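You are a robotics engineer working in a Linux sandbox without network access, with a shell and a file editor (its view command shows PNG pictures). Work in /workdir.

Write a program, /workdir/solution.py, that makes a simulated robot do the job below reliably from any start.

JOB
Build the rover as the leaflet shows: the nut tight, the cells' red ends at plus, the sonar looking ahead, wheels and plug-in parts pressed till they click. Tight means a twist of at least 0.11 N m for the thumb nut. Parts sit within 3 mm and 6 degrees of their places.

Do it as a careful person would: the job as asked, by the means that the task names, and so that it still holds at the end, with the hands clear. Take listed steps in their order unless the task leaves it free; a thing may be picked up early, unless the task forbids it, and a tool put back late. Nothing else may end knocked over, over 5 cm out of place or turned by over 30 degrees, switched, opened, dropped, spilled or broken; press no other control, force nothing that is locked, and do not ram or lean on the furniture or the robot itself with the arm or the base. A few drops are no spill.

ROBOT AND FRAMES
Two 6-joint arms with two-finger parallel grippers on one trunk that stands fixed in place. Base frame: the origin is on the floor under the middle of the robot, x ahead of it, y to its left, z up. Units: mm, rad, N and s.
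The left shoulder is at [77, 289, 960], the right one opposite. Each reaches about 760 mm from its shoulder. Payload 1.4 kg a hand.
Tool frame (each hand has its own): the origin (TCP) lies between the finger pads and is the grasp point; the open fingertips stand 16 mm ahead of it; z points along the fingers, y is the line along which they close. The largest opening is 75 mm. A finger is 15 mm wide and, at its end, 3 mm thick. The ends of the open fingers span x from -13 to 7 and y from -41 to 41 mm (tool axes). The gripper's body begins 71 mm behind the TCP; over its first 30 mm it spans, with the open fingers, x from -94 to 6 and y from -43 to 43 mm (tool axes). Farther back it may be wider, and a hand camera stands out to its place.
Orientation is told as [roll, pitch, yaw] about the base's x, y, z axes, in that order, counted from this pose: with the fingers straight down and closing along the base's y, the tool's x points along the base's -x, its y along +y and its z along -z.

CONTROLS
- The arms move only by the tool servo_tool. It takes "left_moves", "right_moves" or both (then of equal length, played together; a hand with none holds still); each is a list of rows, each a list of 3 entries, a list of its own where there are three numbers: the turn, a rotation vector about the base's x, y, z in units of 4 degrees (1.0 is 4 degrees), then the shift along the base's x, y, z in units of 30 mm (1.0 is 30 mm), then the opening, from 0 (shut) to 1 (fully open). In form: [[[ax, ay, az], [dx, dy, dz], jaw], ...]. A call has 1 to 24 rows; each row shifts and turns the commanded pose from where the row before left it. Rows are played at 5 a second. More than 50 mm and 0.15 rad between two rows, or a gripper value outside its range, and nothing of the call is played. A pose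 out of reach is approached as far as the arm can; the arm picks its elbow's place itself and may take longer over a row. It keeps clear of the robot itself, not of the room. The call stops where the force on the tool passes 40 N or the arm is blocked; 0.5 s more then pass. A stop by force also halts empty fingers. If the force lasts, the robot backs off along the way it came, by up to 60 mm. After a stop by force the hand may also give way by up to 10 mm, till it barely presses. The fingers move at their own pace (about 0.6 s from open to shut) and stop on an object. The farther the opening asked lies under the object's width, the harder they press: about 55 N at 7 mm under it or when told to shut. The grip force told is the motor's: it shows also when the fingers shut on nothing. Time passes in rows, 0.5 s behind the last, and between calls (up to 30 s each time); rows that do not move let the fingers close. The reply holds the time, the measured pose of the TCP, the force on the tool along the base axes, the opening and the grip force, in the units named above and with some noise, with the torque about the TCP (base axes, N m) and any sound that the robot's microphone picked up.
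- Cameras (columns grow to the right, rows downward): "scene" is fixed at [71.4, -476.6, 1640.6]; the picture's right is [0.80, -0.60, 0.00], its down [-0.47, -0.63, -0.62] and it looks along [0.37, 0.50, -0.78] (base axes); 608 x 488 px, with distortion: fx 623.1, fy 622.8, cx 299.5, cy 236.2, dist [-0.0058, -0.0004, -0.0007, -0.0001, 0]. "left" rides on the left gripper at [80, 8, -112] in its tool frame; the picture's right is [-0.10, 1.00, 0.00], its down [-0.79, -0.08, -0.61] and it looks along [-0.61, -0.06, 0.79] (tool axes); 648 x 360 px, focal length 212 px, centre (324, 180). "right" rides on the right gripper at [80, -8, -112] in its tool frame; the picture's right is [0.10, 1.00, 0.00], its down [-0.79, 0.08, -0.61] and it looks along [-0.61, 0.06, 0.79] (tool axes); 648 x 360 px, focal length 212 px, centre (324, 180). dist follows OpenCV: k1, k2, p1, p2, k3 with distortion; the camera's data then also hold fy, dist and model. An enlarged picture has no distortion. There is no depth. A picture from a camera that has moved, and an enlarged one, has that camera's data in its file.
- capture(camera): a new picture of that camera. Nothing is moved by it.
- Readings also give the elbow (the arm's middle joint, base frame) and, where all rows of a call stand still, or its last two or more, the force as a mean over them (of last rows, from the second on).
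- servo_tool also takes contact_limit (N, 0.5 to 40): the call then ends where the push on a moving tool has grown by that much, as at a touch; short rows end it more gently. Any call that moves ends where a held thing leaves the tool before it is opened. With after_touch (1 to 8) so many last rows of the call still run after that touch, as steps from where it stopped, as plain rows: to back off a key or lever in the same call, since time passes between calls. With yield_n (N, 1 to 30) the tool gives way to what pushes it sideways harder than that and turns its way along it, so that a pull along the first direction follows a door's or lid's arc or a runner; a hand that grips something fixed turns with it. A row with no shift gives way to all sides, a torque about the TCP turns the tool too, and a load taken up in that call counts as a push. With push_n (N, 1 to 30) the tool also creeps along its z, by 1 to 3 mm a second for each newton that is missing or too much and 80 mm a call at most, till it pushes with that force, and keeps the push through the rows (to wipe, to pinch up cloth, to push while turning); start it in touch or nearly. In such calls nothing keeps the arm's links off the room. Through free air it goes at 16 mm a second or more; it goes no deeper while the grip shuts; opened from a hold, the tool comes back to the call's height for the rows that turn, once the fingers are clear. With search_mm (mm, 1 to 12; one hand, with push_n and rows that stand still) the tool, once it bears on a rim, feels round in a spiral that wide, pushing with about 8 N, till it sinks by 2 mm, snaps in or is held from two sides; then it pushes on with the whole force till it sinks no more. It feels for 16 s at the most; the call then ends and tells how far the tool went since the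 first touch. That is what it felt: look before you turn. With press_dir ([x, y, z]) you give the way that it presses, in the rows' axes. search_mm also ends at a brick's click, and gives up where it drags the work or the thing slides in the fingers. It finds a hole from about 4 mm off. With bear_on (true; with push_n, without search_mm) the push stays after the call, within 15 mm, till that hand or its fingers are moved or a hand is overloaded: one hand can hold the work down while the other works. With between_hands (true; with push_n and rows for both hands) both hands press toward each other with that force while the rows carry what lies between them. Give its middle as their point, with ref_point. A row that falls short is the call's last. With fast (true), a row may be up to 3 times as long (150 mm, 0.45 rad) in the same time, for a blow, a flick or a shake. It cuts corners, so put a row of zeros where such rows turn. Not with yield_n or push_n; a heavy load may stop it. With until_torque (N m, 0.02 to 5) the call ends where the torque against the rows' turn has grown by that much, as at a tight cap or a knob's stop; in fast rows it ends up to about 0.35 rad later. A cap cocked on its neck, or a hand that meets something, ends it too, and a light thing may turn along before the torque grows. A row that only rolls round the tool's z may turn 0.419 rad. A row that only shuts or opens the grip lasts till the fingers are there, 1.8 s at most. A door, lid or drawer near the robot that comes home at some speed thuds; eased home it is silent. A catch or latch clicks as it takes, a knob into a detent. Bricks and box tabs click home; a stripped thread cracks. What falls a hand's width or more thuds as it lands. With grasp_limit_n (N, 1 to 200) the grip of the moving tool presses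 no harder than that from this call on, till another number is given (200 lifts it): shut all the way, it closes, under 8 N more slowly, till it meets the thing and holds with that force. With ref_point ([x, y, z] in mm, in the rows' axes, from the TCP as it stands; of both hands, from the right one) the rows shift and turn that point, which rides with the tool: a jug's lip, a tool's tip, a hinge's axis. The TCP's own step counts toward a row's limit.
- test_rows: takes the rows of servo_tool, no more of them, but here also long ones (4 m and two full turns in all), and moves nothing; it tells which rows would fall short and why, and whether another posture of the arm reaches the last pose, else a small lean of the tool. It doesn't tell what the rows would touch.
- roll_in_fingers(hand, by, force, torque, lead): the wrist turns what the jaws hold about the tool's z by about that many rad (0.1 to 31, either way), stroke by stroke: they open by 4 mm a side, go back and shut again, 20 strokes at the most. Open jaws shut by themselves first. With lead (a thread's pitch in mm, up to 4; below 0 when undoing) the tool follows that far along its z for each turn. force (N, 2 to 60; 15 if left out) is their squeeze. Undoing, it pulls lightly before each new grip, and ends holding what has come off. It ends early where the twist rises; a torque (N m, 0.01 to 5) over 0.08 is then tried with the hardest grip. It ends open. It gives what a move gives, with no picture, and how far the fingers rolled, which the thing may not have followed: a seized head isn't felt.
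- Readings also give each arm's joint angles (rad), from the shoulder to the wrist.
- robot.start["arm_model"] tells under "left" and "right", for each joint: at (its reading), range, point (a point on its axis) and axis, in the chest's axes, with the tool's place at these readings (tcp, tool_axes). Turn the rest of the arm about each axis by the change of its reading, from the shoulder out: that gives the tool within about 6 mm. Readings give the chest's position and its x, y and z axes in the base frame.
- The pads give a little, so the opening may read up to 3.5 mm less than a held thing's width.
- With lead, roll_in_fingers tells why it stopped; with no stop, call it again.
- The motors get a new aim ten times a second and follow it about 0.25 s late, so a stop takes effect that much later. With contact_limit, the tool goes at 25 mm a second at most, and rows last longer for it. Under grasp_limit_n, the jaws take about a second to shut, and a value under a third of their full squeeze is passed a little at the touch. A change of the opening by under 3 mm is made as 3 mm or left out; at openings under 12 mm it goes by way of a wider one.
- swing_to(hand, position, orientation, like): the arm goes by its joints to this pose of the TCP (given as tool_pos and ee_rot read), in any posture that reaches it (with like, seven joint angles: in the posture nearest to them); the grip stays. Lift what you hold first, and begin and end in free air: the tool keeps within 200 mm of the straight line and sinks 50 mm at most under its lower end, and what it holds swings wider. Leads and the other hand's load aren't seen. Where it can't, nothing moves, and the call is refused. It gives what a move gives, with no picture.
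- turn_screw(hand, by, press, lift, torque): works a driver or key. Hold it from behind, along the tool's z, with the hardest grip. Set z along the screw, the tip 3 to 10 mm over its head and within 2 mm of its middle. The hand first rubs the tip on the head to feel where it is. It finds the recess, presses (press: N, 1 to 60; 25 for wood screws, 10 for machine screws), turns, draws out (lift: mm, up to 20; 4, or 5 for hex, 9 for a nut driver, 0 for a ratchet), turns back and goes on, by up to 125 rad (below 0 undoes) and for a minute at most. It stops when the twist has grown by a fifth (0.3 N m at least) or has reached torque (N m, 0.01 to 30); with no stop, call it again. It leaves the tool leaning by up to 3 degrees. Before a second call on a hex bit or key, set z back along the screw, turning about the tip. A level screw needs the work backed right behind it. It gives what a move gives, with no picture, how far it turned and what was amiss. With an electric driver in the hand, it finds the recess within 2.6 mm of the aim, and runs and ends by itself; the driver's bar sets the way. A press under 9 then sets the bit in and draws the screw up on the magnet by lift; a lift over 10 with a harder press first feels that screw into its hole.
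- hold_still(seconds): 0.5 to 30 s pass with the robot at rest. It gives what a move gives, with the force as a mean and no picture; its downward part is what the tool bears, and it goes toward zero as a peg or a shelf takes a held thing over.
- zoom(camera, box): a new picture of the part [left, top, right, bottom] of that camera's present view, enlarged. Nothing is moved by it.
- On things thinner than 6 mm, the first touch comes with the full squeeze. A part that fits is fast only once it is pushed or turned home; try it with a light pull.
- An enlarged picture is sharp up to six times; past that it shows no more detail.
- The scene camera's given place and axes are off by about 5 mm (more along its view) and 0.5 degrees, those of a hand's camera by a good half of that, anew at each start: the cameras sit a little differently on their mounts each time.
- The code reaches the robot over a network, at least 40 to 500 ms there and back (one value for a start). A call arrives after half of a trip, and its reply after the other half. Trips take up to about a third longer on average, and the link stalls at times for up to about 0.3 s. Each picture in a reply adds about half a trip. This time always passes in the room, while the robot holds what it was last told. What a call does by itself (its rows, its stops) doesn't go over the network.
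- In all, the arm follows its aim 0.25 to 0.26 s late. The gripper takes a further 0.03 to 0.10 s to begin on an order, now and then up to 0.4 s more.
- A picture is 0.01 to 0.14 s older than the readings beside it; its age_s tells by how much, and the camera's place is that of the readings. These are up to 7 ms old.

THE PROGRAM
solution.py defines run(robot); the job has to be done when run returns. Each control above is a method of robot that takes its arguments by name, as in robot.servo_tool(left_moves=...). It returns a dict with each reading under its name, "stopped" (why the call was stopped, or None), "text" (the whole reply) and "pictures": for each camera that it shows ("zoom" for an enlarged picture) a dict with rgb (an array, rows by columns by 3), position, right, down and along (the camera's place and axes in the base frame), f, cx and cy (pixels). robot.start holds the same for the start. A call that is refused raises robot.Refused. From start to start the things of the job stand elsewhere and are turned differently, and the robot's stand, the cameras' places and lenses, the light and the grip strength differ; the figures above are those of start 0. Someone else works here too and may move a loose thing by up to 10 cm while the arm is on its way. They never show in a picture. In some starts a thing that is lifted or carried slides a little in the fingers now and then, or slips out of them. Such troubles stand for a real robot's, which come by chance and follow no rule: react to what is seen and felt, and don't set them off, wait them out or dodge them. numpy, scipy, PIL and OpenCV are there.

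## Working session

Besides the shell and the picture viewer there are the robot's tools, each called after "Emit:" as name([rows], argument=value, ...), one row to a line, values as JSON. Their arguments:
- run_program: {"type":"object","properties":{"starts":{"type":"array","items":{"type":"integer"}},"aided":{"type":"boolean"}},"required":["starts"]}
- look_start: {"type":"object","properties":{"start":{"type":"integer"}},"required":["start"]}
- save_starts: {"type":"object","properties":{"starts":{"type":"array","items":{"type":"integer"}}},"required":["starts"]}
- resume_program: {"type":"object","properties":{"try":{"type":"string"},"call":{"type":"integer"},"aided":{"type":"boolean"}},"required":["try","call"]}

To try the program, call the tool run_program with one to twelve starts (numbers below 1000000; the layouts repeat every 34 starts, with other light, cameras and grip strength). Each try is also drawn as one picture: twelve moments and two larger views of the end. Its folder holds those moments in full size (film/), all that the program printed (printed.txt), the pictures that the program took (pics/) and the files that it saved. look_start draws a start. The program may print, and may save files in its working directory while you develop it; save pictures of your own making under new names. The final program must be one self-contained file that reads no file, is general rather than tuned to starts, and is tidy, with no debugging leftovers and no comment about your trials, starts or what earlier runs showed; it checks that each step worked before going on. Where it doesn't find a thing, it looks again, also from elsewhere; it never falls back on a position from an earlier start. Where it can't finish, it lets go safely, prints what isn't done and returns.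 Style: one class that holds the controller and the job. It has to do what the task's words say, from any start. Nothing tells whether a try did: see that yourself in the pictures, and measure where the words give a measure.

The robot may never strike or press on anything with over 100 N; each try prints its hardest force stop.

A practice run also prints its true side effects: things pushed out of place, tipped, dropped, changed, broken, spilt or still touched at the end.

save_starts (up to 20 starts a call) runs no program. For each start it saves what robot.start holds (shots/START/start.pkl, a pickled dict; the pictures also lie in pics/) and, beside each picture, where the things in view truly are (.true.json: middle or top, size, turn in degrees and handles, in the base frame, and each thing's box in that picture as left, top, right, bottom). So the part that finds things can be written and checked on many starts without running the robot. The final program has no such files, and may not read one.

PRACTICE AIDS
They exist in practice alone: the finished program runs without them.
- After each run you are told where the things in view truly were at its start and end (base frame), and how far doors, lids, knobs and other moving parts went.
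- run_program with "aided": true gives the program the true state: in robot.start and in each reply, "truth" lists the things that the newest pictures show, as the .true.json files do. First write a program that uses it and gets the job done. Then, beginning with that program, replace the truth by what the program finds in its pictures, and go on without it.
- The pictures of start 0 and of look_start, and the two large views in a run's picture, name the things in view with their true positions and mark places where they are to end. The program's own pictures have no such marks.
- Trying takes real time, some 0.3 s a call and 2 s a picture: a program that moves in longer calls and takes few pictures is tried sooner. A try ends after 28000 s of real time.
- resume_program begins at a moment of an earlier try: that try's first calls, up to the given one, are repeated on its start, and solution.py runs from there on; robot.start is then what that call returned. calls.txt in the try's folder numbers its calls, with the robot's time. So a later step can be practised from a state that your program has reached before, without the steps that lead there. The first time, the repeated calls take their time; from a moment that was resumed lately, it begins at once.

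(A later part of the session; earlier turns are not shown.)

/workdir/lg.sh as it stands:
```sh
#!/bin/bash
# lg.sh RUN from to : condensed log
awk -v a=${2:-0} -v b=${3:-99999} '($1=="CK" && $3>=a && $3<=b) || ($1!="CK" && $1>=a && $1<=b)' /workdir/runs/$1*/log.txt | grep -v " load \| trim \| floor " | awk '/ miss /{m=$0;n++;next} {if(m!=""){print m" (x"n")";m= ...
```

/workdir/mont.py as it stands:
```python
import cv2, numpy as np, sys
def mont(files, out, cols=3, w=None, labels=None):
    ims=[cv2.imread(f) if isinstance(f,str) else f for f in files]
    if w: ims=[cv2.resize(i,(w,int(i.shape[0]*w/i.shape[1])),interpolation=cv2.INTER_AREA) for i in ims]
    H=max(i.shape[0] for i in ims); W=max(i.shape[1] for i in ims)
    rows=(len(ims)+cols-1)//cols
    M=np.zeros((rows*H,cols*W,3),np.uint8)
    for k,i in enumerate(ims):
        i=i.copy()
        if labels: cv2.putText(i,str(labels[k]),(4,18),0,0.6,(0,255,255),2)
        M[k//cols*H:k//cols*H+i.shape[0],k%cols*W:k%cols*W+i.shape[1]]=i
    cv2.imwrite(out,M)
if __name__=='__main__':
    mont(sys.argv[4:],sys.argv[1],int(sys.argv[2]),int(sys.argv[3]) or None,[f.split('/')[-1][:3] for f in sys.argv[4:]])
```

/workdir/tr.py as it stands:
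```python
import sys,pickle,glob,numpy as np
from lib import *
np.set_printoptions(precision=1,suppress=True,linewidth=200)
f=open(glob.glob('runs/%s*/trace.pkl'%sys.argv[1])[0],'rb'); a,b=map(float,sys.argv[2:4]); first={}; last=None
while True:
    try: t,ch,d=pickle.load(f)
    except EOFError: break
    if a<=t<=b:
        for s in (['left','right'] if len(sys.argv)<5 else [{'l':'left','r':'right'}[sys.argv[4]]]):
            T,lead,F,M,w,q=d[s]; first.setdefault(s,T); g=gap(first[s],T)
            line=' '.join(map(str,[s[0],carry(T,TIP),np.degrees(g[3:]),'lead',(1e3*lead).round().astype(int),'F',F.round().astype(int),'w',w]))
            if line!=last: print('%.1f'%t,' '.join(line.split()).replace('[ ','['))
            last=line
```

```bash
cd /workdir; for r in runs/069_start*; do echo "== $r"; grep -h " setback \| heard thud\| heard pop\| heard crack\|halted" $r/log.txt | grep -v "was blocked" | cut -c1-110; done; cat src/k_job.py
```

```text
== runs/069_start10
1716.6 halted stopped in row 12 (left hand): the force on the tool passed its limit at 42 N (the readings are 
1720.6 setback stopped in row 12 (left hand): the force on the tool passed its limit at 42 N (the readings are
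2064.2 setback the line sensor does not go in
2082.5 setback the line sensor is not where it was put
== runs/069_start12
  64.3 setback the chassis is nowhere to be seen
 131.9 setback the chassis is nowhere to be seen
 303.8 setback the thumb nut is not where it was
1600.4 setback a wheel is not pressed home
== runs/069_start13
 345.6 halted stopped in row 5 (right hand): the held thing left the tool; the commanded pose is now the measu
 348.2 setback stopped in row 5 (right hand): the held thing left the tool; the commanded pose is now the meas
 350.4 setback the gear motor slipped out of the fingers
 383.7 halted stopped in row 8 (right hand): the held thing left the tool; the commanded pose is now the measu
 386.3 setback stopped in row 8 (right hand): the held thing left the tool; the commanded pose is now the meas
 388.5 setback the gear motor slipped out of the fingers
2050.2 halted stopped in row 8 (left hand): the held thing left the tool; the commanded pose is now the measur
2052.9 setback stopped in row 8 (left hand): the held thing left the tool; the commanded pose is now the measu
2055.1 setback the cell slipped out of the fingers
== runs/069_start15
 218.3 setback the gear motor is not where it was
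1567.9 halted stopped in row 8 (right hand): the held thing left the tool; the commanded pose is now the measu
1570.2 setback stopped in row 8 (right hand): the held thing left the tool; the commanded pose is now the meas
1572.2 setback the line sensor slipped out of the fingers
== runs/069_start17
1906.1 setback the controller cannot be taken as it was seen to lie
== runs/069_start26
2124.5 setback the line sensor does not go home
2347.6 setback the line sensor does not go home
2382.3 setback the line sensor was missed by the fingers
2558.9 setback the line sensor is not where it was slid
2634.5 setback the line sensor is not where it was slid
2777.7 setback the line sensor has been moved
2876.5 setback the line sensor is not where it was
== runs/069_start31
 266.5 setback the line sensor is not where it was
== runs/069_start4
 545.9 setback the thumb nut is not where it was
== runs/069_start6
== runs/069_start7
== runs/069_start8
 241.6 setback the gear motor is not where it was
== runs/069_start9
1339.5 setback the cell is not where it was

    # ------------------------------------------------------------ the job

    def tell_ends(self, part):
        """Find the top of a line sensor by its label, and that of the sonar by how high its eyes sit."""
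        axes, twin = part.pose[:3, :3], frame(axes=turn(Y, 180))
        arm = self.look_from(part.pose[:3, 3], 140, 400, lambda ways: np.minimum(np.abs(ways @ axes[:, 2]), 0.8)
                             - (part.kind is SONAR) * 0.6 * ways @ axes[:, 1])
        pic = self.photo(arm, part.pose[:3, 3], 70)
        if not self.see_part(pic, part, 4, 8):
            part.pose = part.pose @ twin
            if not self.see_part(pic, part, 4, 8):
                self.lose(part, "is not where it was")
        local = inverse(pic.pose) @ part.pose
        if part.kind is SENSOR:
            end, steps = np.sign(inverse(local)[2, 3]), np.linspace(-4, 4, 9)
            face = carry(local, [[(x, y, 13 * end) for x in steps] for y in steps])
            dark, bright = np.percentile(colours_at(pic.rgb, pixels(pic, face)).mean(axis=-1), (15, 90))
            marks, part.ends_told = (end * (bright - 1.5 * dark - 10), 0), True
        else:
            marks = [fit(pic, SONAR.shape, pose, self.scenery(pic, part), None, spread(0.5, 1), (1.0, 0.7)).metal
                     for pose in (local, local @ twin)]
            part.ends_told = abs(axes[2, 2]) > 0.7
        self.tell("ends", part, pic, marks)
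        if marks[1] > marks[0]:
            part.pose = part.pose @ twin

    def mount_part(self, part):
        """Bring a part to a free seat of its kind, by way of as many new grips as it needs."""
        taken = [other.seat[:3, 3] for other in self.parts if other.seat is not None]
        seats = [seat for seat in part.kind.seats if not any(np.allclose(seat[:3, 3], place, atol=1) for place in taken)]
        if part.kind is WHEEL:
            seats = [seat @ frame(axes=turn(X, degrees)) for seat in seats for degrees in (0, -15, 15)]
        slides = 0
        for _ in range(8):
            if part.kind in (SENSOR, SONAR) and not part.ends_told:
                self.tell_ends(part)
            if not (move := self.plan(part, seats)):
                if (slides := slides + 1) > 2 or part.floor != 0:
                    self.lose(part, "cannot be taken as it was seen to lie")
                self.draw_near(part)
                continue
            self.tell("plan", part, move)
            self.take(part, move)
            if move.seating:
                return self.seat(part, move)
            self.put_down(part, move)
        raise Setback(f"the {part.kind.name} cannot be brought to its seat")

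    def search(self):
        """Look for the missing parts from many places, beginning where the last one was lost."""
        middle = self.chassis[:3, 3]
        near = middle if self.lost_at is None else np.r_[self.lost_at[:2], self.table()]
        places = [np.array([x, y, self.table()]) for x in (340, 480, 620) for y in range(-450, 451, 180)]
        for place in [near, middle] * 2 + sorted(places, key=lambda place: np.linalg.norm(place - near)):
            slant = Z + 0.5 * unit(self.random.normal(size=3))
            arm = self.look_from(place, 240, 520, lambda ways: ways @ slant)
            self.scan(arm, self.lost_at is not None)
            if self.missing() and self.lost_at is not None and np.linalg.norm(place - middle) < 130:
                self.gather_strays(arm)
            if not self.missing():
                break
        self.chart()
        if self.missing():
            self.lost_at = near
            raise Setback(f"a {self.missing()[0].name} is nowhere to be seen")

    def recover(self):
        """After a setback: get the hands free and clear, and see where the chassis is."""
        self.relax(*self.arms)
        for arm in self.arms:
            if arm.load and (arm.load.seat is not None or self.width(arm) < arm.load.width - 4):
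                if arm.load.seat is None:
                    self.check_load(arm)
                self.let_go(arm, arm.load.width + 8)
            elif self.tool(arm)[2, 3] < self.table() + 70:
                if not arm.load and self.width(arm) > arm.opening + 5:
                    self.grip(arm, self.width(arm) + 9)
                try:
                    self.lift(arm, 45)
                except Cramped:
                    self.free(arm)
        for arm in self.arms:
            if arm.load:
                self.set_aside(arm)
        try:
            self.sight_chassis(self.look_down(self.chassis[:3, 3]), self.chassis[:3, 3], 8, 3, 220)
        except Setback:
            self.find_chassis()

    def get_ready(self):
        """Find the chassis, learn how each arm errs, and survey the table."""
        for arm in self.arms:
            self.swing(arm, self.motors(arm))
        self.find_chassis()
        for arm in self.arms:
            self.overlook(arm, 420, self.chassis[1, 3] + np.sign(arm.root[1]) * 200)
            if not (self.learn_mount(arm) and self.calibrate(arm)):
                raise Setback(f"the {arm.side} camera does not show the chassis well")
        self.survey()
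        self.ready = True

    def next_step(self):
        """What is to be done next in the leaflet's order, as words and a call; None once the rover is built."""
        if not self.ready:
            return "find the parts", self.get_ready
        if self.missing():
            return f"find the {self.missing()[0].name}", self.search
        if self.awkwardness(self.chassis[None])[0] > self.bearable:
            return "bring the chassis within reach", self.station
        for kind in LEAFLET_ORDER:
            parts = [part for part in self.parts if part.kind is kind]
            proud = [part for part in parts if part.seat is not None and not part.fast]
            loose = [part for part in parts if part.seat is None]
            if proud and kind not in (NUT, WHEEL):
                return f"press the {kind.name} home", functools.partial(self.press_home, proud[0])
            if loose:
                return f"mount the {kind.name}", functools.partial(self.mount_part, min(loose, key=lambda part: part.pose[0, 3]))
            if proud and kind is NUT:
                return "tighten the thumb nut", functools.partial(self.tighten, proud[0])
            if proud:
                return "press the wheels home", functools.partial(self.squeeze_wheels, parts)
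        return None

    def build(self):
        """Work through the leaflet. After a setback the step is tried anew, with the chassis put right if it fails again."""
        setbacks, patience, shaken = collections.Counter(), 36, False
        while step := self.next_step():
            words, call = step
            self.heard, self.tries = "", setbacks[words]
            held_fast = [part for part in self.parts if part.fast and part.kind.push]
            if self.tries > 6 or not patience:
                break
            try:
                if shaken and self.ready:
                    self.recover()
                else:
                    self.tell("step", words)
                    call()
                    del setbacks[words]
                shaken = False
            except Setback as setback:
                print(f"Setback ({words}): {setback}.")
                self.tell("setback", setback)
                setbacks[words], patience, shaken = self.tries + 1, patience - 1, True
                if self.tries % 2:
                    self.bearable = -1.0
            for part in held_fast if "pop" in self.heard else ():
                part.fast = False
        self.retire()
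        print(f"Not done: {step[0]}, and what follows that in the leaflet." if step else "The rover is built.")

    def retire(self):
        """Let go of what is held, and draw both arms back."""
        for arm in self.arms:
            for action in (self.set_aside,) * bool(arm.load) + (lambda arm: self.route(arm, arm.home, 2),):
                with contextlib.suppress(Setback):
                    action(arm)
```

```bash
cd /workdir; ./lg.sh 069_start10 1640 1760 | head -40; python3 tr.py 069_start10 1700 1722 l | cut -c1-150; grep "halted" runs/069_start10/log.txt | cut -c1-330; ./lg.sh 069_start10 1840 2100 | head -50
```

```text
1645.4 slid 0.71 [-0.2 -0.6 -1.5 7. 0. -0.1]
1645.4 miss [0.4 -0.2 -7.9 -1.4 7.2 -0.4] (x1)
1645.4 force [-0.8 -0.6 5. ] [375.52 132.94]
1652.5 bear 13 13 [11]
1655.6 bear 13 13 [11]
1659.0 bear 17 17 [15]
1662.1 bear 17 17 [16]
1665.4 bear 21 21 [20]
1668.6 bear 21 21 [19]
1671.9 bear 25 25 [23]
1675.1 bear 25 25 [24]
1678.4 bear 29 29 [27]
1681.5 bear 29 29 [27]
1684.9 bear 33 33 [29]
1688.2 bear 33 33 [29]
1691.5 bear 37 37 [32]
1695.3 bear 37 37 [32]
1698.6 bear 41 41 [36]
1702.8 bear 41 41 [36]
1705.9 bear 43 43 [38]
1710.1 bear 43 43 [38]
1713.2 bear 43 43 [38]
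1716.6 halted stopped in row 12 (left hand): the force on the tool passed its limit at 42 N (the readings are from after the stop)
1720.6 setback stopped in row 12 (left hand): the force on the tool passed its limit at 42 N (the readings are from after the stop
1720.6 recover
CK 944 1726 press the line sensor home
1730.5 inspect line sensor 0.65 286 [-0.1 0. 1.4 -0.7 -0.1 1.1] loose [-0.1 -0.1 1.3] sw -0.02 d 176
1746.8 bear 13 13 [12]
1749.9 bear 13 13 [14]
1753.3 bear 17 17 [17]
1756.5 bear 17 17 [17]
1759.8 heard snap
1759.8 bear 21 21 [20]
1759.8 PLAIN 21
1702.8 l [264.4 99.8 757.3] [0. 0. 0.] lead [1 127 78 -44 -68 -5] F [1 0 36] w 13.0
1705.9 l [263.8 100.4 756.9] [0.1 0.1 0. ] lead [1 134 80 -46 -71 -5] F [0 -1 38] w 13.0
1710.1 l [263.6 100.1 756.9] [0. 0.1 -0.1] lead [1 134 80 -46 -69 -7] F [0 -1 38] w 13.0
1713.2 l [263.8 100.4 756.9] [0.1 0.1 -0.1] lead [1 134 80 -46 -71 -7] F [0 -1 38] w 13.0
1716.6 l [268.1 95.1 762.2] [-0.9 -1. 0.3] lead [3 149 87 -42 -73 2] F [0 0 5] w 13.0
1718.1 l [268. 95.1 762.2] [-0.9 -1. 0.4] lead [3 149 87 -42 -73 4] F [0 0 2] w 25.1
1719.6 l [263. 99.6 808.2] [0.3 0.1 0.3] lead [3 263 150 -247 -73 2] F [1 0 -2] w 25.1
1720.6 l [261.8 101.8 808.4] [0.7 0.5 0.3] lead [-1 -1 0 -10 -1 0] F [0 0 0] w 25.1
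1716.6 halted stopped in row 12 (left hand): the force on the tool passed its limit at 42 N (the readings are from after the stop); the commanded pose is now the measured one [array([0.4, 0.2, 5.4])]
1847.0 miss [1.6 -1.4 2. -1. -0.8 0.2] (x2)
1849.4 slid 0.67 [-0.1 2.8 -10.7 12. -0.4 -0.7]
1849.4 miss [-3.6 -1.7 -12.3 -0.5 12. -0.5] (x1)
1852.4 slid 0.67 [-0.6 0.9 0.1 9.6 0.7 0.4]
1852.4 miss [2.9 1.7 2.7 0.2 11.1 0. ] (x1)
1855.0 slid 0.55 [-0.4 0.6 -5.9 2.4 2. 0.2]
1868.2 miss [-10.5 -15.2 -11.8 -4.5 3.2 0.4] (x5)
1868.2 force [0.6 1. 0.8] [374.61 132.74]
1874.6 slid 0.72 [-0.8 1.3 -3.4 -0.6 -0.6 0.3]
1885.8 miss [-9. -11. -12. -3.1 2. 0.5] (x4)
1885.8 force [0.6 -0.4 0.7] [374.35 131.5 ]
1895.0 miss [0.4 -1.3 -1.5 -1.2 -0.2 -0.7] (x2)
1897.4 slid 0.73 [-1.9 2.3 0.1 1.4 -0.6 0.6]
1897.4 miss [-2.3 0.3 2.3 1.3 1.9 0.5] (x1)
1899.7 slid 0.81 [0.9 -1.4 -0.2 -7. 1. -0.1]
1904.3 miss [1.9 -1.2 -1.7 1.5 -2.1 0.2] (x3)
1907.0 slid 0.68 [0.2 -0.8 4.4 3.8 0.3 -0. ]
1914.6 miss [2.3 2.8 3.4 -0.2 0.9 0.4] (x4)
1914.6 force [1.1 -0.7 -1.3] [375.21 132.81]
1920.5 miss [0.8 -1.3 1.3 -0.4 -0. -0.3] (x1)
1923.2 slid 0.72 [0.5 -0.5 2.6 -3.9 0.5 -0.7]
1925.7 miss [1.7 0.1 0.7 -0.9 -1.6 -0.2] (x2)
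1928.0 slid 0.6 [0.4 1.5 -9.6 8.2 -0.6 0.7]
1928.0 miss [-3.9 1.3 -10.9 2. 9. 0.5] (x1)
1930.8 slid 0.82 [-2.2 1.2 -5.9 -4.2 -1.4 0.2]
1933.4 miss [1.7 1.3 0. 2.7 -3. 1.3] (x2)
1935.4 slid 0.81 [-0.4 1.6 -10.5 -3.1 -0.4 -0.3]
1935.4 miss [-4.4 -1.3 -15.5 -0.1 -3.8 -0.3] (x1)
1938.3 slid 0.7 [-0.2 -0.2 5.3 -9.1 -0. 0.7]
1938.3 miss [-1.1 1.6 6.1 0.8 -10.2 1. ] (x1)
1940.7 slid 0.71 [-0.2 1.9 -6.2 6.7 -0.4 0.5]
1940.7 miss [-5.3 -0.2 -7.5 1.1 5.4 -0.1] (x1)
1943.3 slid 0.63 [0. -0.1 -0.9 -7.7 0.5 0.3]
1943.3 miss [5.3 2.6 3.6 -0.1 -7.2 0.3] (x1)
1943.3 force [0.6 -0.8 -0.9] [375.45 132.9 ]
1949.3 miss [-1. -0.4 0.3 -0.2 0.1 0. ] (x1)
1952.1 slid 0.61 [0.6 -3. 0.7 -10.6 1.6 -0.1]
1952.1 miss [3.4 0.2 0.1 -2. -10.7 0.1] (x1)
1954.4 slid 0.62 [1.4 2.5 -7.6 -3.2 0.7 -0.7]
1971.4 miss [2. -8.9 -13.6 -2. -0.3 0.3] (x6)
1971.4 force [0.9 0.4 1.4] [375.18 133.7 ]
1980.1 miss [0.9 1.3 -2.2 -0. -2.9 -0.8] (x2)
1982.4 slid 0.59 [-0.4 -1.9 6.1 11.3 -0.2 0.4]
1990.2 miss [1.5 -2. -0.2 -0.8 2.2 1.6] (x4)
1992.9 slid 0.6 [0.7 1.3 -6.3 -9.5 -0.2 -0.7]
2000.8 miss [-1.9 0.5 0.9 0.3 -1. 0.1] (x4)
2000.8 force [0.1 0.4 -0.1] [375.28 133.25]
2006.5 slid 0.59 [-0.1 1.3 -0.1 18.1 -0.4 0.3]
2014.0 miss [3.8 2. 3.1 0.7 1.2 -0. ] (x4)
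2016.6 slid 0.76 [-0.5 2.4 -9.4 10.9 -0.5 -0.2]
```

```bash
cd /workdir; cat src/h_plan.py; sed -n 60,143p src/c_models.py
```

```text
    # ------------------------------------------------------------ planning

    def obstacles(self, *without):
        heights = self.heights(*without)
        return SimpleNamespace(close=grown(heights, 2), near=grown(heights, 6), wide=grown(heights, 14))

    def costs(self, arm, tools, opening, obstacles):
        """How awkward each tool pose is to come down to; endless where it is out of reach or meets something."""
        angles, room = self.feasible(arm, tools)
        above = tools.copy()
        above[:, 2, 3] += 30
        room = np.minimum(room, self.feasible(arm, above)[1] + 0.1)
        good = np.flatnonzero((room > 0.1) & (np.abs(angles[:, 0]) < 1.3) & (tools[:, 0, 3] > 180))
        ends, rest = hand_points(opening)
        good = good[headroom(obstacles.close, tools[good], ends) > 1]
        good = good[headroom(obstacles.near, tools[good], rest) > 4]
        wrists = links(arm, angles[good])[1][:, 3:5] - 60 * Z
        good = good[(wrists[..., 2] > obstacles.wide[cells_of(wrists)]).all(axis=1)]
        tight = ((headroom(obstacles.near, tools[good], ends) < 1) * 0.5
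                 + np.clip(1 - headroom(obstacles.wide, tools[good], rest) / 15, 0, 1))
        costs = np.full(len(tools), np.inf)
        costs[good] = tight + 4 * np.maximum(0, 0.4 - room[good]) + 0.1 * np.abs(angles[good, 5])
        return costs

    def free_spots(self, part, obstacles, count=16):
        """Places on bare table, well apart, where a part can be put down, each with a cost."""
        bare = self.bare & (obstacles.close < self.table() + 1) & ~self.kept_clear
        room = cv2.distanceTransform(bare.astype(np.uint8), cv2.DIST_L2, 3) * CELL_MM
        places = MAP_PLACES[..., :2]
        reach = np.min([np.linalg.norm(places - arm.root[:2], axis=-1) for arm in self.arms], axis=0)
        merit = (np.minimum(room, 70) - 0.5 * np.maximum(0, np.abs(reach - 350) - 70)
                 - 0.1 * np.linalg.norm(places - self.chassis[:2, 3], axis=-1))
        merit[room < np.linalg.norm(part.kind.shape.corners, axis=1).max() + 14] = -np.inf
        spots = []
        while len(spots) < count and np.isfinite(merit.max()):
            best = np.unravel_index(merit.argmax(), MAP_SHAPE)
            spots.append((np.r_[places[best], self.table()], (70 - merit[best]) / 60))
            merit[np.linalg.norm(places - places[best], axis=-1) < 45] = -np.inf
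        if not spots:
            raise Setback("there is no room on the table")
        return spots

    def seating_costs(self, arm, kind, poses, hold):
        """What tells against each seat: a weak push; for a wheel, its spin, a slant sweep and a wrist that cannot raise it."""
        angles, places = solve(arm, poses @ hold.pose)[0], poses[:, :3, 3]
        if kind is WHEEL:
            _, joints, axes = links(arm, angles)
            ways = np.cross(axes, places[:, None] - joints)
            slant = np.sum(unit(ways[:, HEADING]) * poses[:, :3, 0], axis=1)
            return np.maximum(0, 40 - np.abs(ways[:, 4, 2])) / 4 + 10 * (1 - poses[:, 2, 2]) + 4 * (1 - slant ** 2)
        return np.maximum(0, 1.35 * kind.push - self.strength(arm, angles, places, -Z)[0]) / 2 if kind.push else 0

    def whim(self, count=None):
        """Something to add to costs, so that a step that has failed is tried another way."""
        return 0.6 * self.tries * self.random.random(count)

    def best_moves(self, kind, starts, goals, goal_costs, seating, obstacles):
        """For each start pose, the cheapest way to take the part and bring it to one of the goal poses."""
        takes, puts = (np.array([variants(kind, pose) for pose in poses]) for poses in (starts, goals))
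        if not seating:
            puts = puts[:, :1]
        goal_costs, puts = np.repeat(goal_costs, puts.shape[1]), puts.reshape(-1, 4, 4)
        totals, moves = np.full(len(starts), np.inf), [None] * len(starts)
        for hold, arm in itertools.product(holds(kind, upward(starts[0]), upward(goals[0]), seating), self.arms):
            tools = takes @ hold.pose
            take = self.costs(arm, tools.reshape(-1, 4, 4), hold.width + 8, obstacles).reshape(takes.shape[:2])
            if np.isinf(take.min()):
                continue
            put = self.costs(arm, puts @ hold.pose, hold.width + (2 if seating else 8), obstacles) + goal_costs
            if seating and (good := np.isfinite(put)).any():
                put[good] += self.seating_costs(arm, kind, puts[good], hold)
            tilting = (hold.tilts[0] / 45) ** 2 + (hold.tilts[1] / (14 if seating else 45)) ** 2
            cost = take.min(axis=1) + put.min() + tilting + hold.width / 100 + self.whim()
            for k in np.flatnonzero(cost < totals):
                totals[k], moves[k] = cost[k], SimpleNamespace(
                    arm=arm, hold=hold, start=takes[k, take[k].argmin()], goal=puts[put.argmin()], seating=seating,
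                    chassis=self.chassis)
        return totals, moves

    def plan(self, part, seats):
        """The first move of the shortest series that brings a part to a seat, putting it down on the way if need be.

        With no seats, it is a move that puts the part out of the way. Where there is no such move, it is None.
        """
        kind, obstacles = part.kind, self.obstacles(part)
        spots = functools.lru_cache(None)(lambda: self.free_spots(part, obstacles))

        def onward(starts, stops):
            if not stops and not seats:
                return np.zeros(len(starts)), None
            goals, costs = staged(stops) if stops else (self.chassis @ np.array(seats), np.zeros(len(seats)))
            if not len(goals) or (not stops and upward(starts[0])[2] != 1):
                return np.full(len(starts), np.inf), [None] * len(starts)
            return self.best_moves(kind, starts, goals, costs, not stops, obstacles)

        @functools.lru_cache(None)
        def staged(stops):
            poses, costs = resting_poses(kind, np.array(stops[0]), spots())
            ways = len(variants(kind, poses[0, 0]))
            distinct = max(1, poses.shape[1] // ways)
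            costs = costs + np.tile(onward(poses[:, :distinct].reshape(-1, 4, 4), stops[1:])[0].reshape(-1, distinct),
                                    poses.shape[1] // distinct)
            return poses[np.isfinite(costs)], costs[np.isfinite(costs)]

        flat, usual = part.floor is not None, [tuple(rest) for rest in kind.rests[:2]]
        best, start = (np.inf, None), laid_flat(kind, part.pose, self.table() + part.floor) if flat else part.pose
        for length in range(0 if seats and flat else 1, 5):
            for stops in itertools.product(*[dict.fromkeys(usual + [tuple(upward(start))]), usual, usual, usual][:length]):
                ups = np.array([upward(start), *stops])
                if (ups[-1][2] == 1 or not seats) and all(a @ b >= 0 for a, b in zip(ups, ups[1:])):
                    (cost,), (move,) = onward(start[None], stops)
                    if cost + 3 * length < best[0]:
                        best = cost + 3 * length, move
            if best[0] < 3 * length + 6:
                break
        return best[1]
     (lathe([(1.9, 24.7), (1.9, 35.5), (1, 37)], axis=0, sides=16), "steel")],
    (38, 20, 20), "gold", [frame((27, AXLE, 22)), frame((-27, AXLE, 22), HALF_TURN)], spins(X, 4), (Z, X),
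    rim=5.5, table_grips=(1, 2), likeness=0.36)
CLAMP = part_kind(
    "motor clamp",
    [(plate(58, 27, 2.2, -2.65, 6.45), "red"), (lathe([(2.9, -2.7), (2.9, 6.5)], sides=16), "black")]
    + [(block((13.7, 3, 3.8), (x, y, -4.55)), "red") for x in (-20, 20) for y in (-12, 12)],
    (58, 27, 12.9), "red", [frame((0, AXLE, 34.65))], spins(Z, 2), (Z, Y, -Z, X), depth=3, travel=20, bite=5)
NUT = part_kind(
    "thumb nut",
    [(lathe([(9.8, -3), (9.8, 7)]), "sky"), (lathe([(6.3, -7), (6.3, -3)]), "sky"),
     (lathe([(2.6, -7.05), (2.6, 7.05)], sides=16), "black")],
    (19.6, 19.6, 14), "sky", [frame((0, AXLE, 48.1))], spins(Z, 24), (Z, Y, -Z), table_grips=(0, 1), depth=3,
    round_about=2, travel=11, bite=4.2, lean=1)
WHEEL = part_kind(
    "wheel",
    [(lathe([(21.5, -7.9), (21.5, 7.9)], axis=0, sides=48), "black"),
     (lathe([(15.45, -8.2), (15.45, 8.2)], axis=0), "cream"), (lathe([(2.3, -8.25), (2.3, 8.25)], axis=0, sides=16), "black")],
    (16, 43, 43), "black", [frame((59.6, AXLE, 22)), frame((-59.6, AXLE, 22), HALF_TURN)],
    spins(X, 24), (Z, X, -X), round_about=0, travel=12, bite=3.2, push=28)
CELL = part_kind(
    "cell",
    [(lathe([(8.9, -32.5), (8.9, 19.6)], axis=0), "green"), (lathe([(8.9, 19.6), (8.9, 31.5)], axis=0), "red"),
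     (lathe([(4, 31.5), (4, 32.5)], axis=0, sides=16), "steel")],
    (65, 18, 18), "green", [frame((0, y, 21)) for y in CELL_ROWS], spins(X, 24), (Z, X, -X), depth=5,
    round_about=0, travel=14, push=16)
CONTROLLER = part_kind(
    "controller", [(block((44, 28, 16), bevel=1.8), "blue")],
    (44, 28, 16), "blue", [frame((-20, MIDDLE, 20))], spins(Z, 2), (Z, Y, X, -Z), rim=5, grips=(0, 1), push=26)
RADIO = part_kind(
    "radio", [(block((18, 24, 16), bevel=1.8), "purple")],
    (18, 24, 16), "purple", [frame((31, MIDDLE, 20))], spins(Z, 2), (Z, Y, X, -Z), rim=5, grips=(0, 1), push=24)
SENSOR = part_kind(
    "line sensor", [(block((14, 14, 26), bevel=1.8), "black")],
    (14, 14, 26), "black", [frame((x, FRONT, 25)) for x in (37, -37)], spins(Z, 4), (Y, Z, -Z), rim=7.5,
    depth=3, push=26)
LAMP = part_kind(
    "tail lamp",
    [(lathe([(7.8, -17.5), (7.8, -5.6)]), "black"),
     (lathe([(7.8, -5.6), (7.8, 10.3), (6.25, 14.15), (5.4, 15.6), (1, 17.5)]), "orange")],
    (15.6, 15.6, 35), "orange", [frame((0, PEG, 29.5))], spins(Z, 24), (Y, Z), depth=3, round_about=2, travel=11,
    bite=4.2, push=18)
SONAR = part_kind(
    "sonar",
    [(block((36, 12, 28), bevel=1.7), "cream")]
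    + [(lathe(profile, (x, 0, 4.8), axis=1, sides=24), paint) for x in (-9, 9)
       for profile, paint in (([(6.7, -14.5), (7.4, -13.8), (7.4, -6)], "steel"), ([(5.8, -14.55), (5.8, -7)], "black"))],
    (36, 12, 28), "cream", [frame((0, FRONT, 26))], spins(Z, 1), (Y, Z, -Y, -Z, X, -X), rim=6, grips=(0,),
    table_grips=(0, 2), depth=1, push=26, likeness=0.43)
LEAFLET_ORDER = (MOTOR, CLAMP, NUT, WHEEL, CELL, CONTROLLER, RADIO, SENSOR, LAMP, SONAR)
SEARCH_ORDER = (CELL, WHEEL, MOTOR, CLAMP, CONTROLLER, RADIO, NUT, LAMP, SONAR, SENSOR)

# ---------------------------------------------------------------- the hand

TIP = np.array([-0.5, 0, 15.6])
HAND_SPHERES = np.array([(-5, 0, 2, 20), (-20, 0, -32, 34), (-44, 0, -125, 36), (88, 0, -122, 24), (45, 0, -125, 20)]
                        + [(x, y, -80, 34) for x in (-17, -72) for y in (-25, 25)])


@functools.lru_cache(maxsize=32)
def finger_shape(opening):
    """The fingers as the hand's camera sees them, in the tool's frame."""
    solids = []
    for s in (-1, 1):
        cuts = [[(x, s * (opening / 2 + y), z) for x in (5.5, back) for y in (inner, outer)]
                for z, back, inner, outer in ((15.6, -6.6, 0.17, 2.9), (-11, -26.5, 0.17, 7.6), (-44, -75, 7.2, 21.3),
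                                              (-52, -60, 7.2, 27))]
        solids += [(np.array(cuts[k] + cuts[k + 1]), paint) for k, paint in enumerate(("finger", "finger", "unsure"))]
    return shape(solids + [(block((104, opening + 60, 40), (-42, 0, -72)), "unsure")])


@functools.lru_cache(maxsize=64)
def hand_points(opening):
    """Points on the fingers' ends, and on the rest of the hand with its camera."""
    def section(z, count):
        back, outer = (np.interp(-z, (-15.6, 11, 44, 60), values) for values in ((-6.6, -26.5, -50, -94), (2.9, 7.6, 21, 26)))
        return [(x, s * (opening / 2 + y), z) for x in np.linspace(back, 5.5, count) for y in (0, outer) for s in (-1, 1)]
    ends = [point for z in (15.6, 11, 6, 0, -7) for point in section(z, 4)]
    rest = [point for z, count in ((-18, 3), (-31, 4), (-44, 4), (-52, 5)) for point in section(z, count)]
    half = max(45, opening / 2 + 26)
    rest += [(x, y, z) for x in np.linspace(-95, 7, 7) for y in np.linspace(-half, half, 7) for z in (-61, -100)]
    rest += [(x, y, z) for x in (76, 100) for y in (-20, 0, 20) for z in (-108, -135)]
    rest += [(x, 0, -125) for x in (15, 35, 55)]
    return np.array(ends), np.array(rest)
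```

```bash
cd /workdir; cat at.py | head -30; awk '$1>1770 && $1<1860' runs/069_start10/log.txt | grep -v trim | cut -c1-110 | sed 's/  */ /g' | head -50; python3 at.py 069_start10 4 400 1636 1645 1840 1847 1849.4 1852.4 1855 1928
```

```text
"""at.py RUN cols width clocks... -> tmp/m.png"""
from t40 import *
import sys,subprocess
run=sys.argv[1]; Z_=[(pic_time(run,c)[0],c) for c in zooms(run)]; fs=[]
for t in map(float,sys.argv[4:]):
    tt,c=min(Z_,key=lambda z:abs(z[0]-t)); print('%.0f'%tt,c,end='; '); fs.append('runs/%s/pics/%03d_zoom.png'%(run,c))
subprocess.run(['python3','mont.py','tmp/m.png',sys.argv[2],sys.argv[3],*fs])
1775.6 part line sensor 0.81 362 [ 0.6 0.8 -0.9 0.1 0.1 -0.1] sw -0.00
1775.6 ends [-29.3 0. ]
1775.6 plan line sensor right [343. -1.] [48. 42.] 14.0
1781.0 part line sensor 0.91 362 [-1.1 2.2 0.2 0.1 0.1 0.3] sw 0.03
1788.9 part line sensor 0.84 323 [ 0.6 -0.9 0.1 0.2 0.1 -0.2] sw 0.01
1791.5 grip 14.0 13.0 [-0.9 0. 1.2 -0. -0.5 0. ]
1793.8 load line sensor 0.55 260 [-0.2 0. -0.1 -0. -1.4 0.2] sw 0.01
1803.2 load line sensor 0.73 279 [ 0.2 0.1 0.1 -0.2 1.3 -0.3] sw -0.01
1814.6 part line sensor 0.73 285 [-1.8 -2.4 -0.5 0. -0. -0.7] sw -0.13
1814.6 plan line sensor left SEAT [0. 0.] 14.0
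1827.6 part line sensor 0.93 357 [ 3.2 1.6 0.5 -0.1 -0.1 0.3] sw -0.02
1833.5 part line sensor 0.92 362 [-2.8 -0.5 -0.3 0. 0.2 -0.3] sw -0.04
1837.9 grip 14.0 13.0 [ 1.3 0. 0.7 -0. 0.2 0. ]
1840.3 load line sensor 0.76 323 [-0.5 0. -0.3 -0.4 -0.1 0. ] sw -0.08
1845.0 load line sensor 0.72 305 [ 0.1 -0.1 0. -0.3 0.7 0.3] sw -0.10
1845.0 miss [ 0.7 -2. 16.3 0.1 0.9 0.2]
1847.0 load line sensor 0.73 290 [-0.1 -0. -0. 0.3 -0.1 -0.2] sw -0.04
1847.0 miss [ 1.6 -1.4 2. -1. -0.8 0.2]
1849.4 slid 0.67 [ -0.1 2.8 -10.7 12. -0.4 -0.7]
1849.4 load line sensor 0.67 240 [-0. 0. -0. -0. 0. 0.] sw 0.06
1849.4 miss [ -3.6 -1.7 -12.3 -0.5 12. -0.5]
1852.4 slid 0.67 [-0.6 0.9 0.1 9.6 0.7 0.4]
1852.4 load line sensor 0.67 287 [-0. -0. -0. 0. -0. 0.] sw -0.09
1852.4 miss [ 2.9 1.7 2.7 0.2 11.1 0. ]
1855.0 slid 0.55 [-0.4 0.6 -5.9 2.4 2. 0.2]
1855.0 load line sensor 0.55 273 [ 0. 0. 0. -0. -0. -0.] sw -0.07
1855.0 miss [ 2.5 2.1 -1.1 -1. 4.2 0.2]
1857.3 load line sensor 0.65 250 [ 0.1 -0.3 0. -0.1 0.3 -0.8] sw 0.01
1857.3 miss [2.4 0.3 2.2 0.1 1.1 0.8]
1859.5 load line sensor 0.67 251 [-1. 0.6 -0.5 -0. -1.9 0.4] sw -0.10
1859.5 miss [ 1. -1.2 -1.7 -0.6 -1.4 -1.1]
1637 971; 1645 976; 1840 1070; 1847 1075; 1849 1077; 1852 1079; 1855 1081; 1928 1134; 
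```

View /workdir/tmp/m.png

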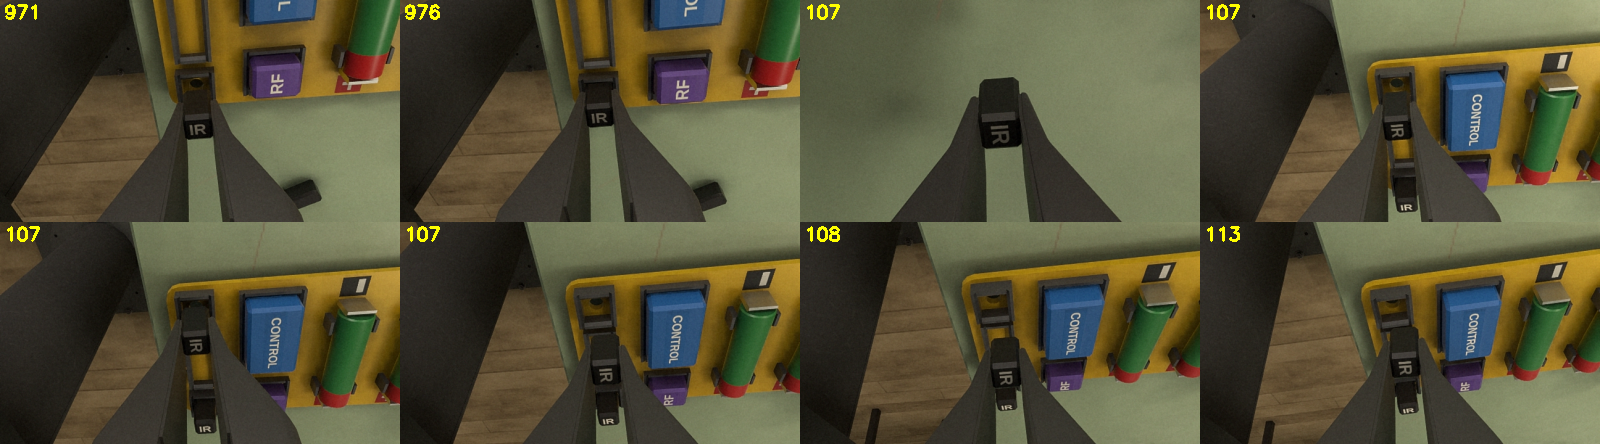

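```bash
cd /workdir; cat src/d_vision.py; sed -n 1,110p src/g_see.py
```

```text
# ---------------------------------------------------------------- pictures


def picture(data):
    axes = square(np.array([data["right"], data["down"], data["along"]]).T)
    return SimpleNamespace(rgb=data["rgb"].astype(np.float32), f=data["f"], middle=np.array([data["cx"], data["cy"]]),
                           size=np.array(data["rgb"].shape[1::-1]), pose=frame(data["position"], axes))


def pixels(pic, points):
    """Where points, given in the camera's axes, lie in the picture."""
    return pic.middle + pic.f * points[..., :2] / np.maximum(points[..., 2:], 1.0)


def rays_at(pic, uv):
    flat = (np.asarray(uv, float) - pic.middle) / pic.f
    return unit(np.concatenate([flat, np.ones_like(flat[..., :1])], axis=-1))


def colours_at(image, uv):
    at = (uv - 0.5).astype(np.float32)
    return cv2.remap(image, at[..., 0], at[..., 1], cv2.INTER_LINEAR, borderMode=cv2.BORDER_REPLICATE)


def within(pic, uv, margin):
    return np.all((uv > margin) & (uv < pic.size - margin), axis=-1)


def edges_seen(pic, body, pose, others=(), most=700):
    """Points on the edges that the camera sees, with the paints on both sides. Poses are in the camera's axes."""
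    points = carry(pose, body.points)
    rays = unit(points)
    left, right = body.left @ pose[:3, :3].T, body.right @ pose[:3, :3].T
    facing = np.c_[np.sum(left * rays, axis=1), np.sum(right * rays, axis=1)] < 0
    crease = facing.all(axis=1) & (np.sum(left * right, axis=1) < 0.85)
    keep = np.flatnonzero(((facing[:, 0] != facing[:, 1]) | crease) & (points[:, 2] > 20)
                          & within(pic, pixels(pic, points), 4))
    keep = keep[np.linspace(0, len(keep) - 1, min(len(keep), 3 * most)).astype(int)]
    points, rays, tangents = points[keep], rays[keep], body.tangents[keep] @ pose[:3, :3].T
    across = unit(np.cross(tangents, rays))
    across *= np.sign(np.sum(across * (left + right)[keep], axis=1))[:, None]
    distance = np.linalg.norm(points, axis=1)
    aside = across * np.maximum(0.3, 1.2 * distance / pic.f)[:, None]
    depth, paint = cast([(body, pose), *others], np.zeros(3),
                        unit(np.vstack([points + 0.02 * across, points - aside, points + aside])))
    depth, (_, inner, outer) = depth.reshape(3, -1), paint.reshape(3, -1)
    crease = crease[keep]
    good = (depth[0] > distance - 0.5) & (inner == body.paint[keep]) & (depth[1] > distance - 3)
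    good &= (inner != PAINT["unsure"]) & (outer != PAINT["unsure"]) & (depth[2] > distance - 3)
    plain = np.abs(PALETTE[inner] - PALETTE[outer]).max(axis=1) < 30
    good &= ~plain | (inner == PAINT["steel"]) | (crease & (inner != PAINT["rim"]))
    good = np.flatnonzero(good)
    good = good[np.linspace(0, len(good) - 1, min(len(good), most)).astype(int)]
    uv = pixels(pic, points[good])
    along = unit(pixels(pic, points[good] + 0.1 * tangents[good]) - uv)
    normals = along[:, ::-1] * (1, -1)
    normals *= np.sign(np.sum(normals * (pixels(pic, points[good] + 0.1 * across[good]) - uv), axis=1))[:, None]
    metal = (inner == PAINT["steel"]) | (inner == PAINT["gold"])
    loose = plain | (inner == PAINT["steel"]) | (outer == PAINT["steel"]) | ((inner == PAINT["cream"]) & (outer == PAINT["table"]))
    return SimpleNamespace(points=body.points[keep][good], normals=normals, inner=inner[good], outer=outer[good],
                           loose=loose[good], crease=(crease & plain & ~metal)[good])


TONES = np.array([[0.25, 0.25, 0.25], [1.0, -1.0, 0.0], [0.45, 0.45, -0.9]])


def edge_strengths(pic, edges, uv, reach):
    """How much the picture, at whole pixel steps across each edge, changes as that edge's paints would have it."""
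    steps = np.arange(-reach - 3, reach + 4)
    along = edges.normals[:, ::-1] * (1, -1)
    line = uv[:, None] + steps[None, :, None] * edges.normals[:, None]
    profile = sum(colours_at(pic.rgb, line + k * along[:, None]) for k in (-2, -1, 0, 1, 2)) / 5
    rise = (profile[:, 4:] + profile[:, 3:-1] - profile[:, 1:-3] - profile[:, :-4]) / 2
    level = (profile[:, 4:] + profile[:, :-4]).mean(axis=2) / 2 + 25
    change = rise @ TONES.T
    wanted = unit((PALETTE[edges.outer] - PALETTE[edges.inner]) @ TONES.T)
    size = np.linalg.norm(change, axis=2)
    agree = np.einsum("ijk,ik->ij", change, wanted)
    raw = np.where(edges.loose[:, None], size, np.maximum(agree, 0) ** 2 / (size + 1e-6))
    return raw, raw / level


def edge_offsets(pic, edges, uv, reach):
    """How many pixels outward each edge is found, and how sure that is."""
    raw, strength = edge_strengths(pic, edges, uv, reach)
    steps = np.arange(-reach, reach + 1)
    peak = (raw[:, 1:-1] >= raw[:, :-2]) & (raw[:, 1:-1] > raw[:, 2:])
    sure = 1 - np.exp(-(strength[:, 1:-1] / 0.15) ** 2)
    merit = peak * np.sqrt(strength[:, 1:-1]) * sure * np.exp(-0.7 * (steps / reach) ** 2)
    best, rows = merit.argmax(axis=1), np.arange(len(uv))
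    before, top, after = (raw[rows, best + k] for k in range(3))
    fine = np.clip(0.5 * (after - before) / (2 * top - before - after + 1e-6), -0.5, 0.5)
    return steps[best] + fine, (peak * sure)[rows, best]


def slopes(pic, edges, pose):
    """Pixels that each edge moves outward for each component of a nudge of the pose."""
    points = carry(pose, edges.points)
    pull = np.c_[edges.normals, -np.sum(edges.normals * points[:, :2], axis=1) / points[:, 2]] * pic.f / points[:, 2:]
    return np.c_[pull, np.cross(points - pose[:3, 3], pull)]


def spread(mm, degrees, axes=np.eye(3)):
    """The weight of a guess that is good to so many mm along, and degrees about, the given axes."""
    both = np.kron(np.eye(2), axes)
    return both @ np.diag(np.r_[np.broadcast_to(mm, 3), np.radians(np.broadcast_to(degrees, 3))] ** -2.0) @ both.T


def fit(pic, body, pose, others=(), guess=None, weight=spread(20, 10), reaches=(3, 2, 1.2, 0.7, 0.5, 0.4)):
    """Lay a shape's edges on those of the picture, seeking them within the reaches (mm) in turn.

    The outline may show a little swollen or shrunk, so a small thing's size tells little of how far away it is.
    """
    guess, prior = pose if guess is None else guess, block_diag(weight, 0.15 ** -2)
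    result = SimpleNamespace(pose=pose, score=0.0, count=0, weight=weight, metal=0.0, swell=0.0)
    for reach_mm in reaches:
        edges = edges_seen(pic, body, pose, others)
        if len(edges.points) < 12:
            return result
        scale = pic.f / np.median(carry(pose, edges.points)[:, 2])
        reach, outline = max(2, round(reach_mm * scale)), ~edges.crease
        uv = pixels(pic, carry(pose, edges.points))
        offsets, sure = edge_offsets(pic, edges, uv, reach)
        sure = sure * np.where(outline, 1, 0.4 * (reach_mm < 1))
        rows, step, back = np.c_[slopes(pic, edges, pose), scale * outline], np.zeros(7), np.r_[gap(pose, guess), 0]
        for width in (reach, reach / 2, reach / 3, max(0.6, reach / 5)):
            weights = sure / (1 + ((offsets - rows @ step) / width) ** 2) ** 2
            trust = min(1, 60 / len(rows)) / max(0.5, reach / 5) ** 2
            normal = trust * (rows.T * weights) @ rows
            step = np.linalg.solve(normal + prior, trust * rows.T @ (weights * offsets) + prior @ back)
        pose = nudged(pose, step[:6])
    matched = sure * np.exp(-0.5 * ((offsets - rows @ step) / max(1.0, 0.2 * scale)) ** 2)
    weight = normal[:6, :6] - np.outer(normal[6, :6], normal[6, :6]) / (normal + prior)[6, 6]
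    return SimpleNamespace(pose=pose, score=matched[outline].sum() / (outline.sum() + 5), count=len(rows), weight=weight,
                           metal=np.sum((matched - 0.4)[edges.inner == PAINT["steel"]]), swell=step[6])


def slide(pic, body, pose, others=(), reach_mm=15, blur_mm=0.7):
    """Shift a shape across the line of sight to where its outline meets the most edges; gives the pose and a mark."""
    edges = edges_seen(pic, body, pose, others, most=160)
    use = ~edges.crease
    if use.sum() < 10:
        return pose, 0.0
    points = carry(pose, edges.points[use])
    scale = pic.f / np.median(points[:, 2])
    shrink = max(1, round(blur_mm * scale))
    cache = pic.__dict__.setdefault("slopes", {})
    if shrink not in cache:
        small = cv2.GaussianBlur(pic.rgb, (0, 0), 0.8 * shrink)[shrink // 2::shrink, shrink // 2::shrink]
        level = small.mean(axis=2, keepdims=True) + 25
        cache[shrink] = [cv2.Sobel(small, -1, *way) / 4 @ TONES.T.astype(np.float32) / level for way in ((1, 0), (0, 1))]
    by_x, by_y = cache[shrink]
    n = max(1, round(reach_mm * scale / shrink))
    by_x, by_y = (np.pad(g, ((n, n + 1), (n, n + 1), (0, 0))) for g in (by_x, by_y))
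    wanted = unit((PALETTE[edges.outer] - PALETTE[edges.inner]) @ TONES.T).astype(np.float32)
    total = np.zeros((2 * n + 1, 2 * n + 1), np.float32)
    cells = (pixels(pic, points) / shrink).astype(int)
    for (u, v), (nx, ny), tone, loose in zip(cells, edges.normals[use], wanted[use], edges.loose[use]):
        window = np.s_[v:v + 2 * n + 1, u:u + 2 * n + 1]
        change = float(nx) * by_x[window] + float(ny) * by_y[window]
        size = np.sqrt(np.einsum("ijk,ijk->ij", change, change))
        value = 0.7 * size if loose else np.maximum(change @ tone, 0) ** 2 / (size + 1e-6)
        total += value / (value + 0.15)
    v, u = np.unravel_index(total.argmax(), total.shape)
    middle = points.mean(axis=0)
    ray = rays_at(pic, pixels(pic, middle) + (np.array([u, v]) - n) * shrink)
    swing = Rotation.from_rotvec(np.cross(unit(middle), ray)).as_matrix()
    return frame(axes=swing) @ pose, total.max() / (len(cells) + 5)


    # ------------------------------------------------------------ looking

    def photo(self, arm, point, span):
        """An enlarged picture that shows about span mm round a point."""
        camera = self.tool(arm) @ self.mount(arm)
        local = carry(inverse(camera), point)
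        half = arm.lens.size / 2 / np.clip(arm.lens.size[1] * local[2] / (arm.lens.f * span), 1, 6)
        middle = np.clip(pixels(arm.lens, local), half, arm.lens.size - half)
        return self.snap(arm, np.r_[middle - half, middle + half])

    def snap(self, arm, box):
        reply = self.robot.zoom(camera=arm.side, box=[int(round(side)) for side in box])
        self.note({**self.reading, "heard": "", **reply})
        pic = picture(reply["pictures"]["zoom"])
        pic.arm, pic.motors, pic.trend = arm, self.motors(arm), arm.trend
        pic.fingers = finger_shape(round(self.width(arm) + (1.5 if arm.load else 0), 1))
        self.place_camera(pic)
        return pic

    def place_camera(self, pic):
        pic.joints = pic.motors + self.bend(pic.arm, pic.motors, pic.trend)
        pic.tool = links(pic.arm, pic.joints)[0]
        pic.pose = pic.tool @ self.mount(pic.arm)

    def scenery(self, pic, without=None):
        """All known things but one, with their poses in the camera's axes."""
        things = [(pic.fingers, pic.tool)] + ([] if without is CHASSIS else [(CHASSIS, self.chassis)])
        for part in self.parts:
            if part is not without:
                holder = next((arm for arm in self.arms if arm.load is part), None)
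                things.append((part.kind.shape, self.tool(holder) @ part.held if holder else self.pose_of(part)))
        return [(body, inverse(pic.pose) @ pose) for body, pose in things]

    def match(self, pic, body, pose, others, mm, degrees, axes=np.eye(3), seek=0.0, turns=(0,)):
        """Fit a shape that is guessed to within so many mm and degrees.

        It is first sought up to seek mm off in the picture, with each of the turns about the vertical.
        The result's mark is its score, less a little for how far it lies from the guess.
        """
        guess = inverse(pic.pose) @ pose
        starts = [guess]
        if seek:
            tries = [slide(pic, body, inverse(pic.pose) @ nudged(pose, np.r_[0, 0, 0, np.radians(by) * Z]), others, seek,
                           max(0.7, seek / 35)) for by in turns]
            starts = [start for start, _ in sorted(tries, key=lambda tried: -tried[1])]
        reaches = (5, 3, 3, 2, 1.2, 0.7, 0.5, 0.4)[0 if len(turns) > 1 else 2:]
        weight = spread(mm, degrees, pic.pose[:3, :3].T @ axes)

        def fitted(start, reaches):
            result = fit(pic, body, start, others, guess, weight, reaches)
            result.mark = result.score - 0.006 * gap(guess, result.pose) @ weight @ gap(guess, result.pose)
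            return result

        result = fitted(starts[0], reaches)
        for start in starts[1:3]:
            if result.score < 0.68:
                result = max(result, fitted(start, reaches), key=lambda tried: tried.mark)
        for _ in range(10):
            if not 0.2 < result.score < 0.68:
                break
            jolt = self.random.multivariate_normal(np.zeros(6), np.linalg.inv(weight + spread(1.3, 5)))
            result = max(result, fitted(nudged(result.pose, jolt), (1.2, 0.7, 0.5, 0.4)), key=lambda tried: tried.mark)
        result.local, result.pose = result.pose, pic.pose @ result.pose
        return result

    def update(self, residual, noise):
        """Kalman step on what is learnt; residual() gives what a measurement misses by, and the slopes of that."""
        prior = self.learnt.copy()
        for _ in range(4):
            miss, slopes_ = residual()
            miss, total = miss + slopes_ @ (self.learnt - prior), slopes_ @ self.doubt @ slopes_.T + noise
            gain = np.linalg.solve(total, slopes_ @ self.doubt).T
            self.adopt(prior + gain @ miss)
        if miss @ np.linalg.solve(total, miss) > 45:
            self.adopt(prior)
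            return False
        self.doubt -= gain @ total @ gain.T
        return True

    def learn_mount(self, arm):
        """Find where the camera sits on the hand from the outline of the fingers."""
        for _ in range(2):
            pic = self.photo(arm, carry(self.tool(arm), (0, 0, -12)), 85)
            seen = self.match(pic, pic.fingers, pic.tool, [], 4, 0.4, seek=9)
            if seen.score > 0.55:
                break
        else:
            return False
        mount = inverse(seen.local)
        lever = swayed(mount[:3, :3], mount[:3, 3])
        noise = lever @ np.linalg.inv(seen.weight + spread(10, 2)) @ lever.T + np.linalg.inv(spread(0.2, 0.05))
        return self.update(lambda: (gap(self.mount(arm), mount), np.eye(len(self.learnt))[arm.mount_slots]), noise)

    def resting_chassis(self):
        *place, heading = self.learnt[CHASSIS_SLOTS]
        return frame(place, turn(Z, np.degrees(heading)))

    def loosen_chassis(self, mm, degrees):
        self.doubt[[60, 61, 63], [60, 61, 63]] += np.array([mm, mm, np.radians(degrees)]) ** 2

    def expect_chassis(self, place, heading):
        """Forget where the chassis was, for a new guess."""
        self.learnt[CHASSIS_SLOTS][[0, 1, 3]] = *place, np.radians(heading)
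        self.chassis = self.resting_chassis()
        self.loosen_chassis(60, 20)

    def learn_from_chassis(self, pic, seen):
        """The chassis lies flat on the table, so each sight of it tells how the arm's readings err."""
        arm = pic.arm
```

```bash
cd /workdir; for r in runs/069_start*; do echo "== $r $(awk '/ slid /{s=$0; getline; split($0,a," "); printf "%s:%s(%s) ", int($1), substr(a[3],1,4), substr(s,index(s,"slid")+5,4)}' $r/log.txt | cut -c1-420)"; done
```

```text
== runs/069_start10 1645:line(0.71) 1849:line(0.67) 1852:line(0.67) 1855:line(0.55) 1874:line(0.72) 1897:line(0.73) 1899:line(0.81) 1907:line(0.68) 1923:line(0.72) 1928:line(0.6 ) 1930:line(0.82) 1935:line(0.81) 1938:line(0.7 ) 1940:line(0.71) 1943:line(0.63) 1952:line(0.61) 1954:line(0.62) 1982:line(0.59) 1992:line(0.6 ) 2006:line(0.59) 2016:line(0.76) 2054:line(0.83) 2059:line(0.78) 2185:line(0.6 ) 
== runs/069_start12 
== runs/069_start13 1780:whee(0.85) 2522:line(0.9 ) 
== runs/069_start15 
== runs/069_start17 2264:line(0.59) 
== runs/069_start26 1956:line(0.91) 2147:line(0.86) 2200:line(0.89) 
== runs/069_start31 1646:line(0.66) 
== runs/069_start4 1730:cont(0.68) 1741:cont(0.6 ) 1752:cont(0.67) 
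== runs/069_start6 1657:line(0.92) 
== runs/069_start7 1375:line(0.61) 
== runs/069_start8 1608:cont(0.65) 1620:cont(0.65) 
== runs/069_start9 
```

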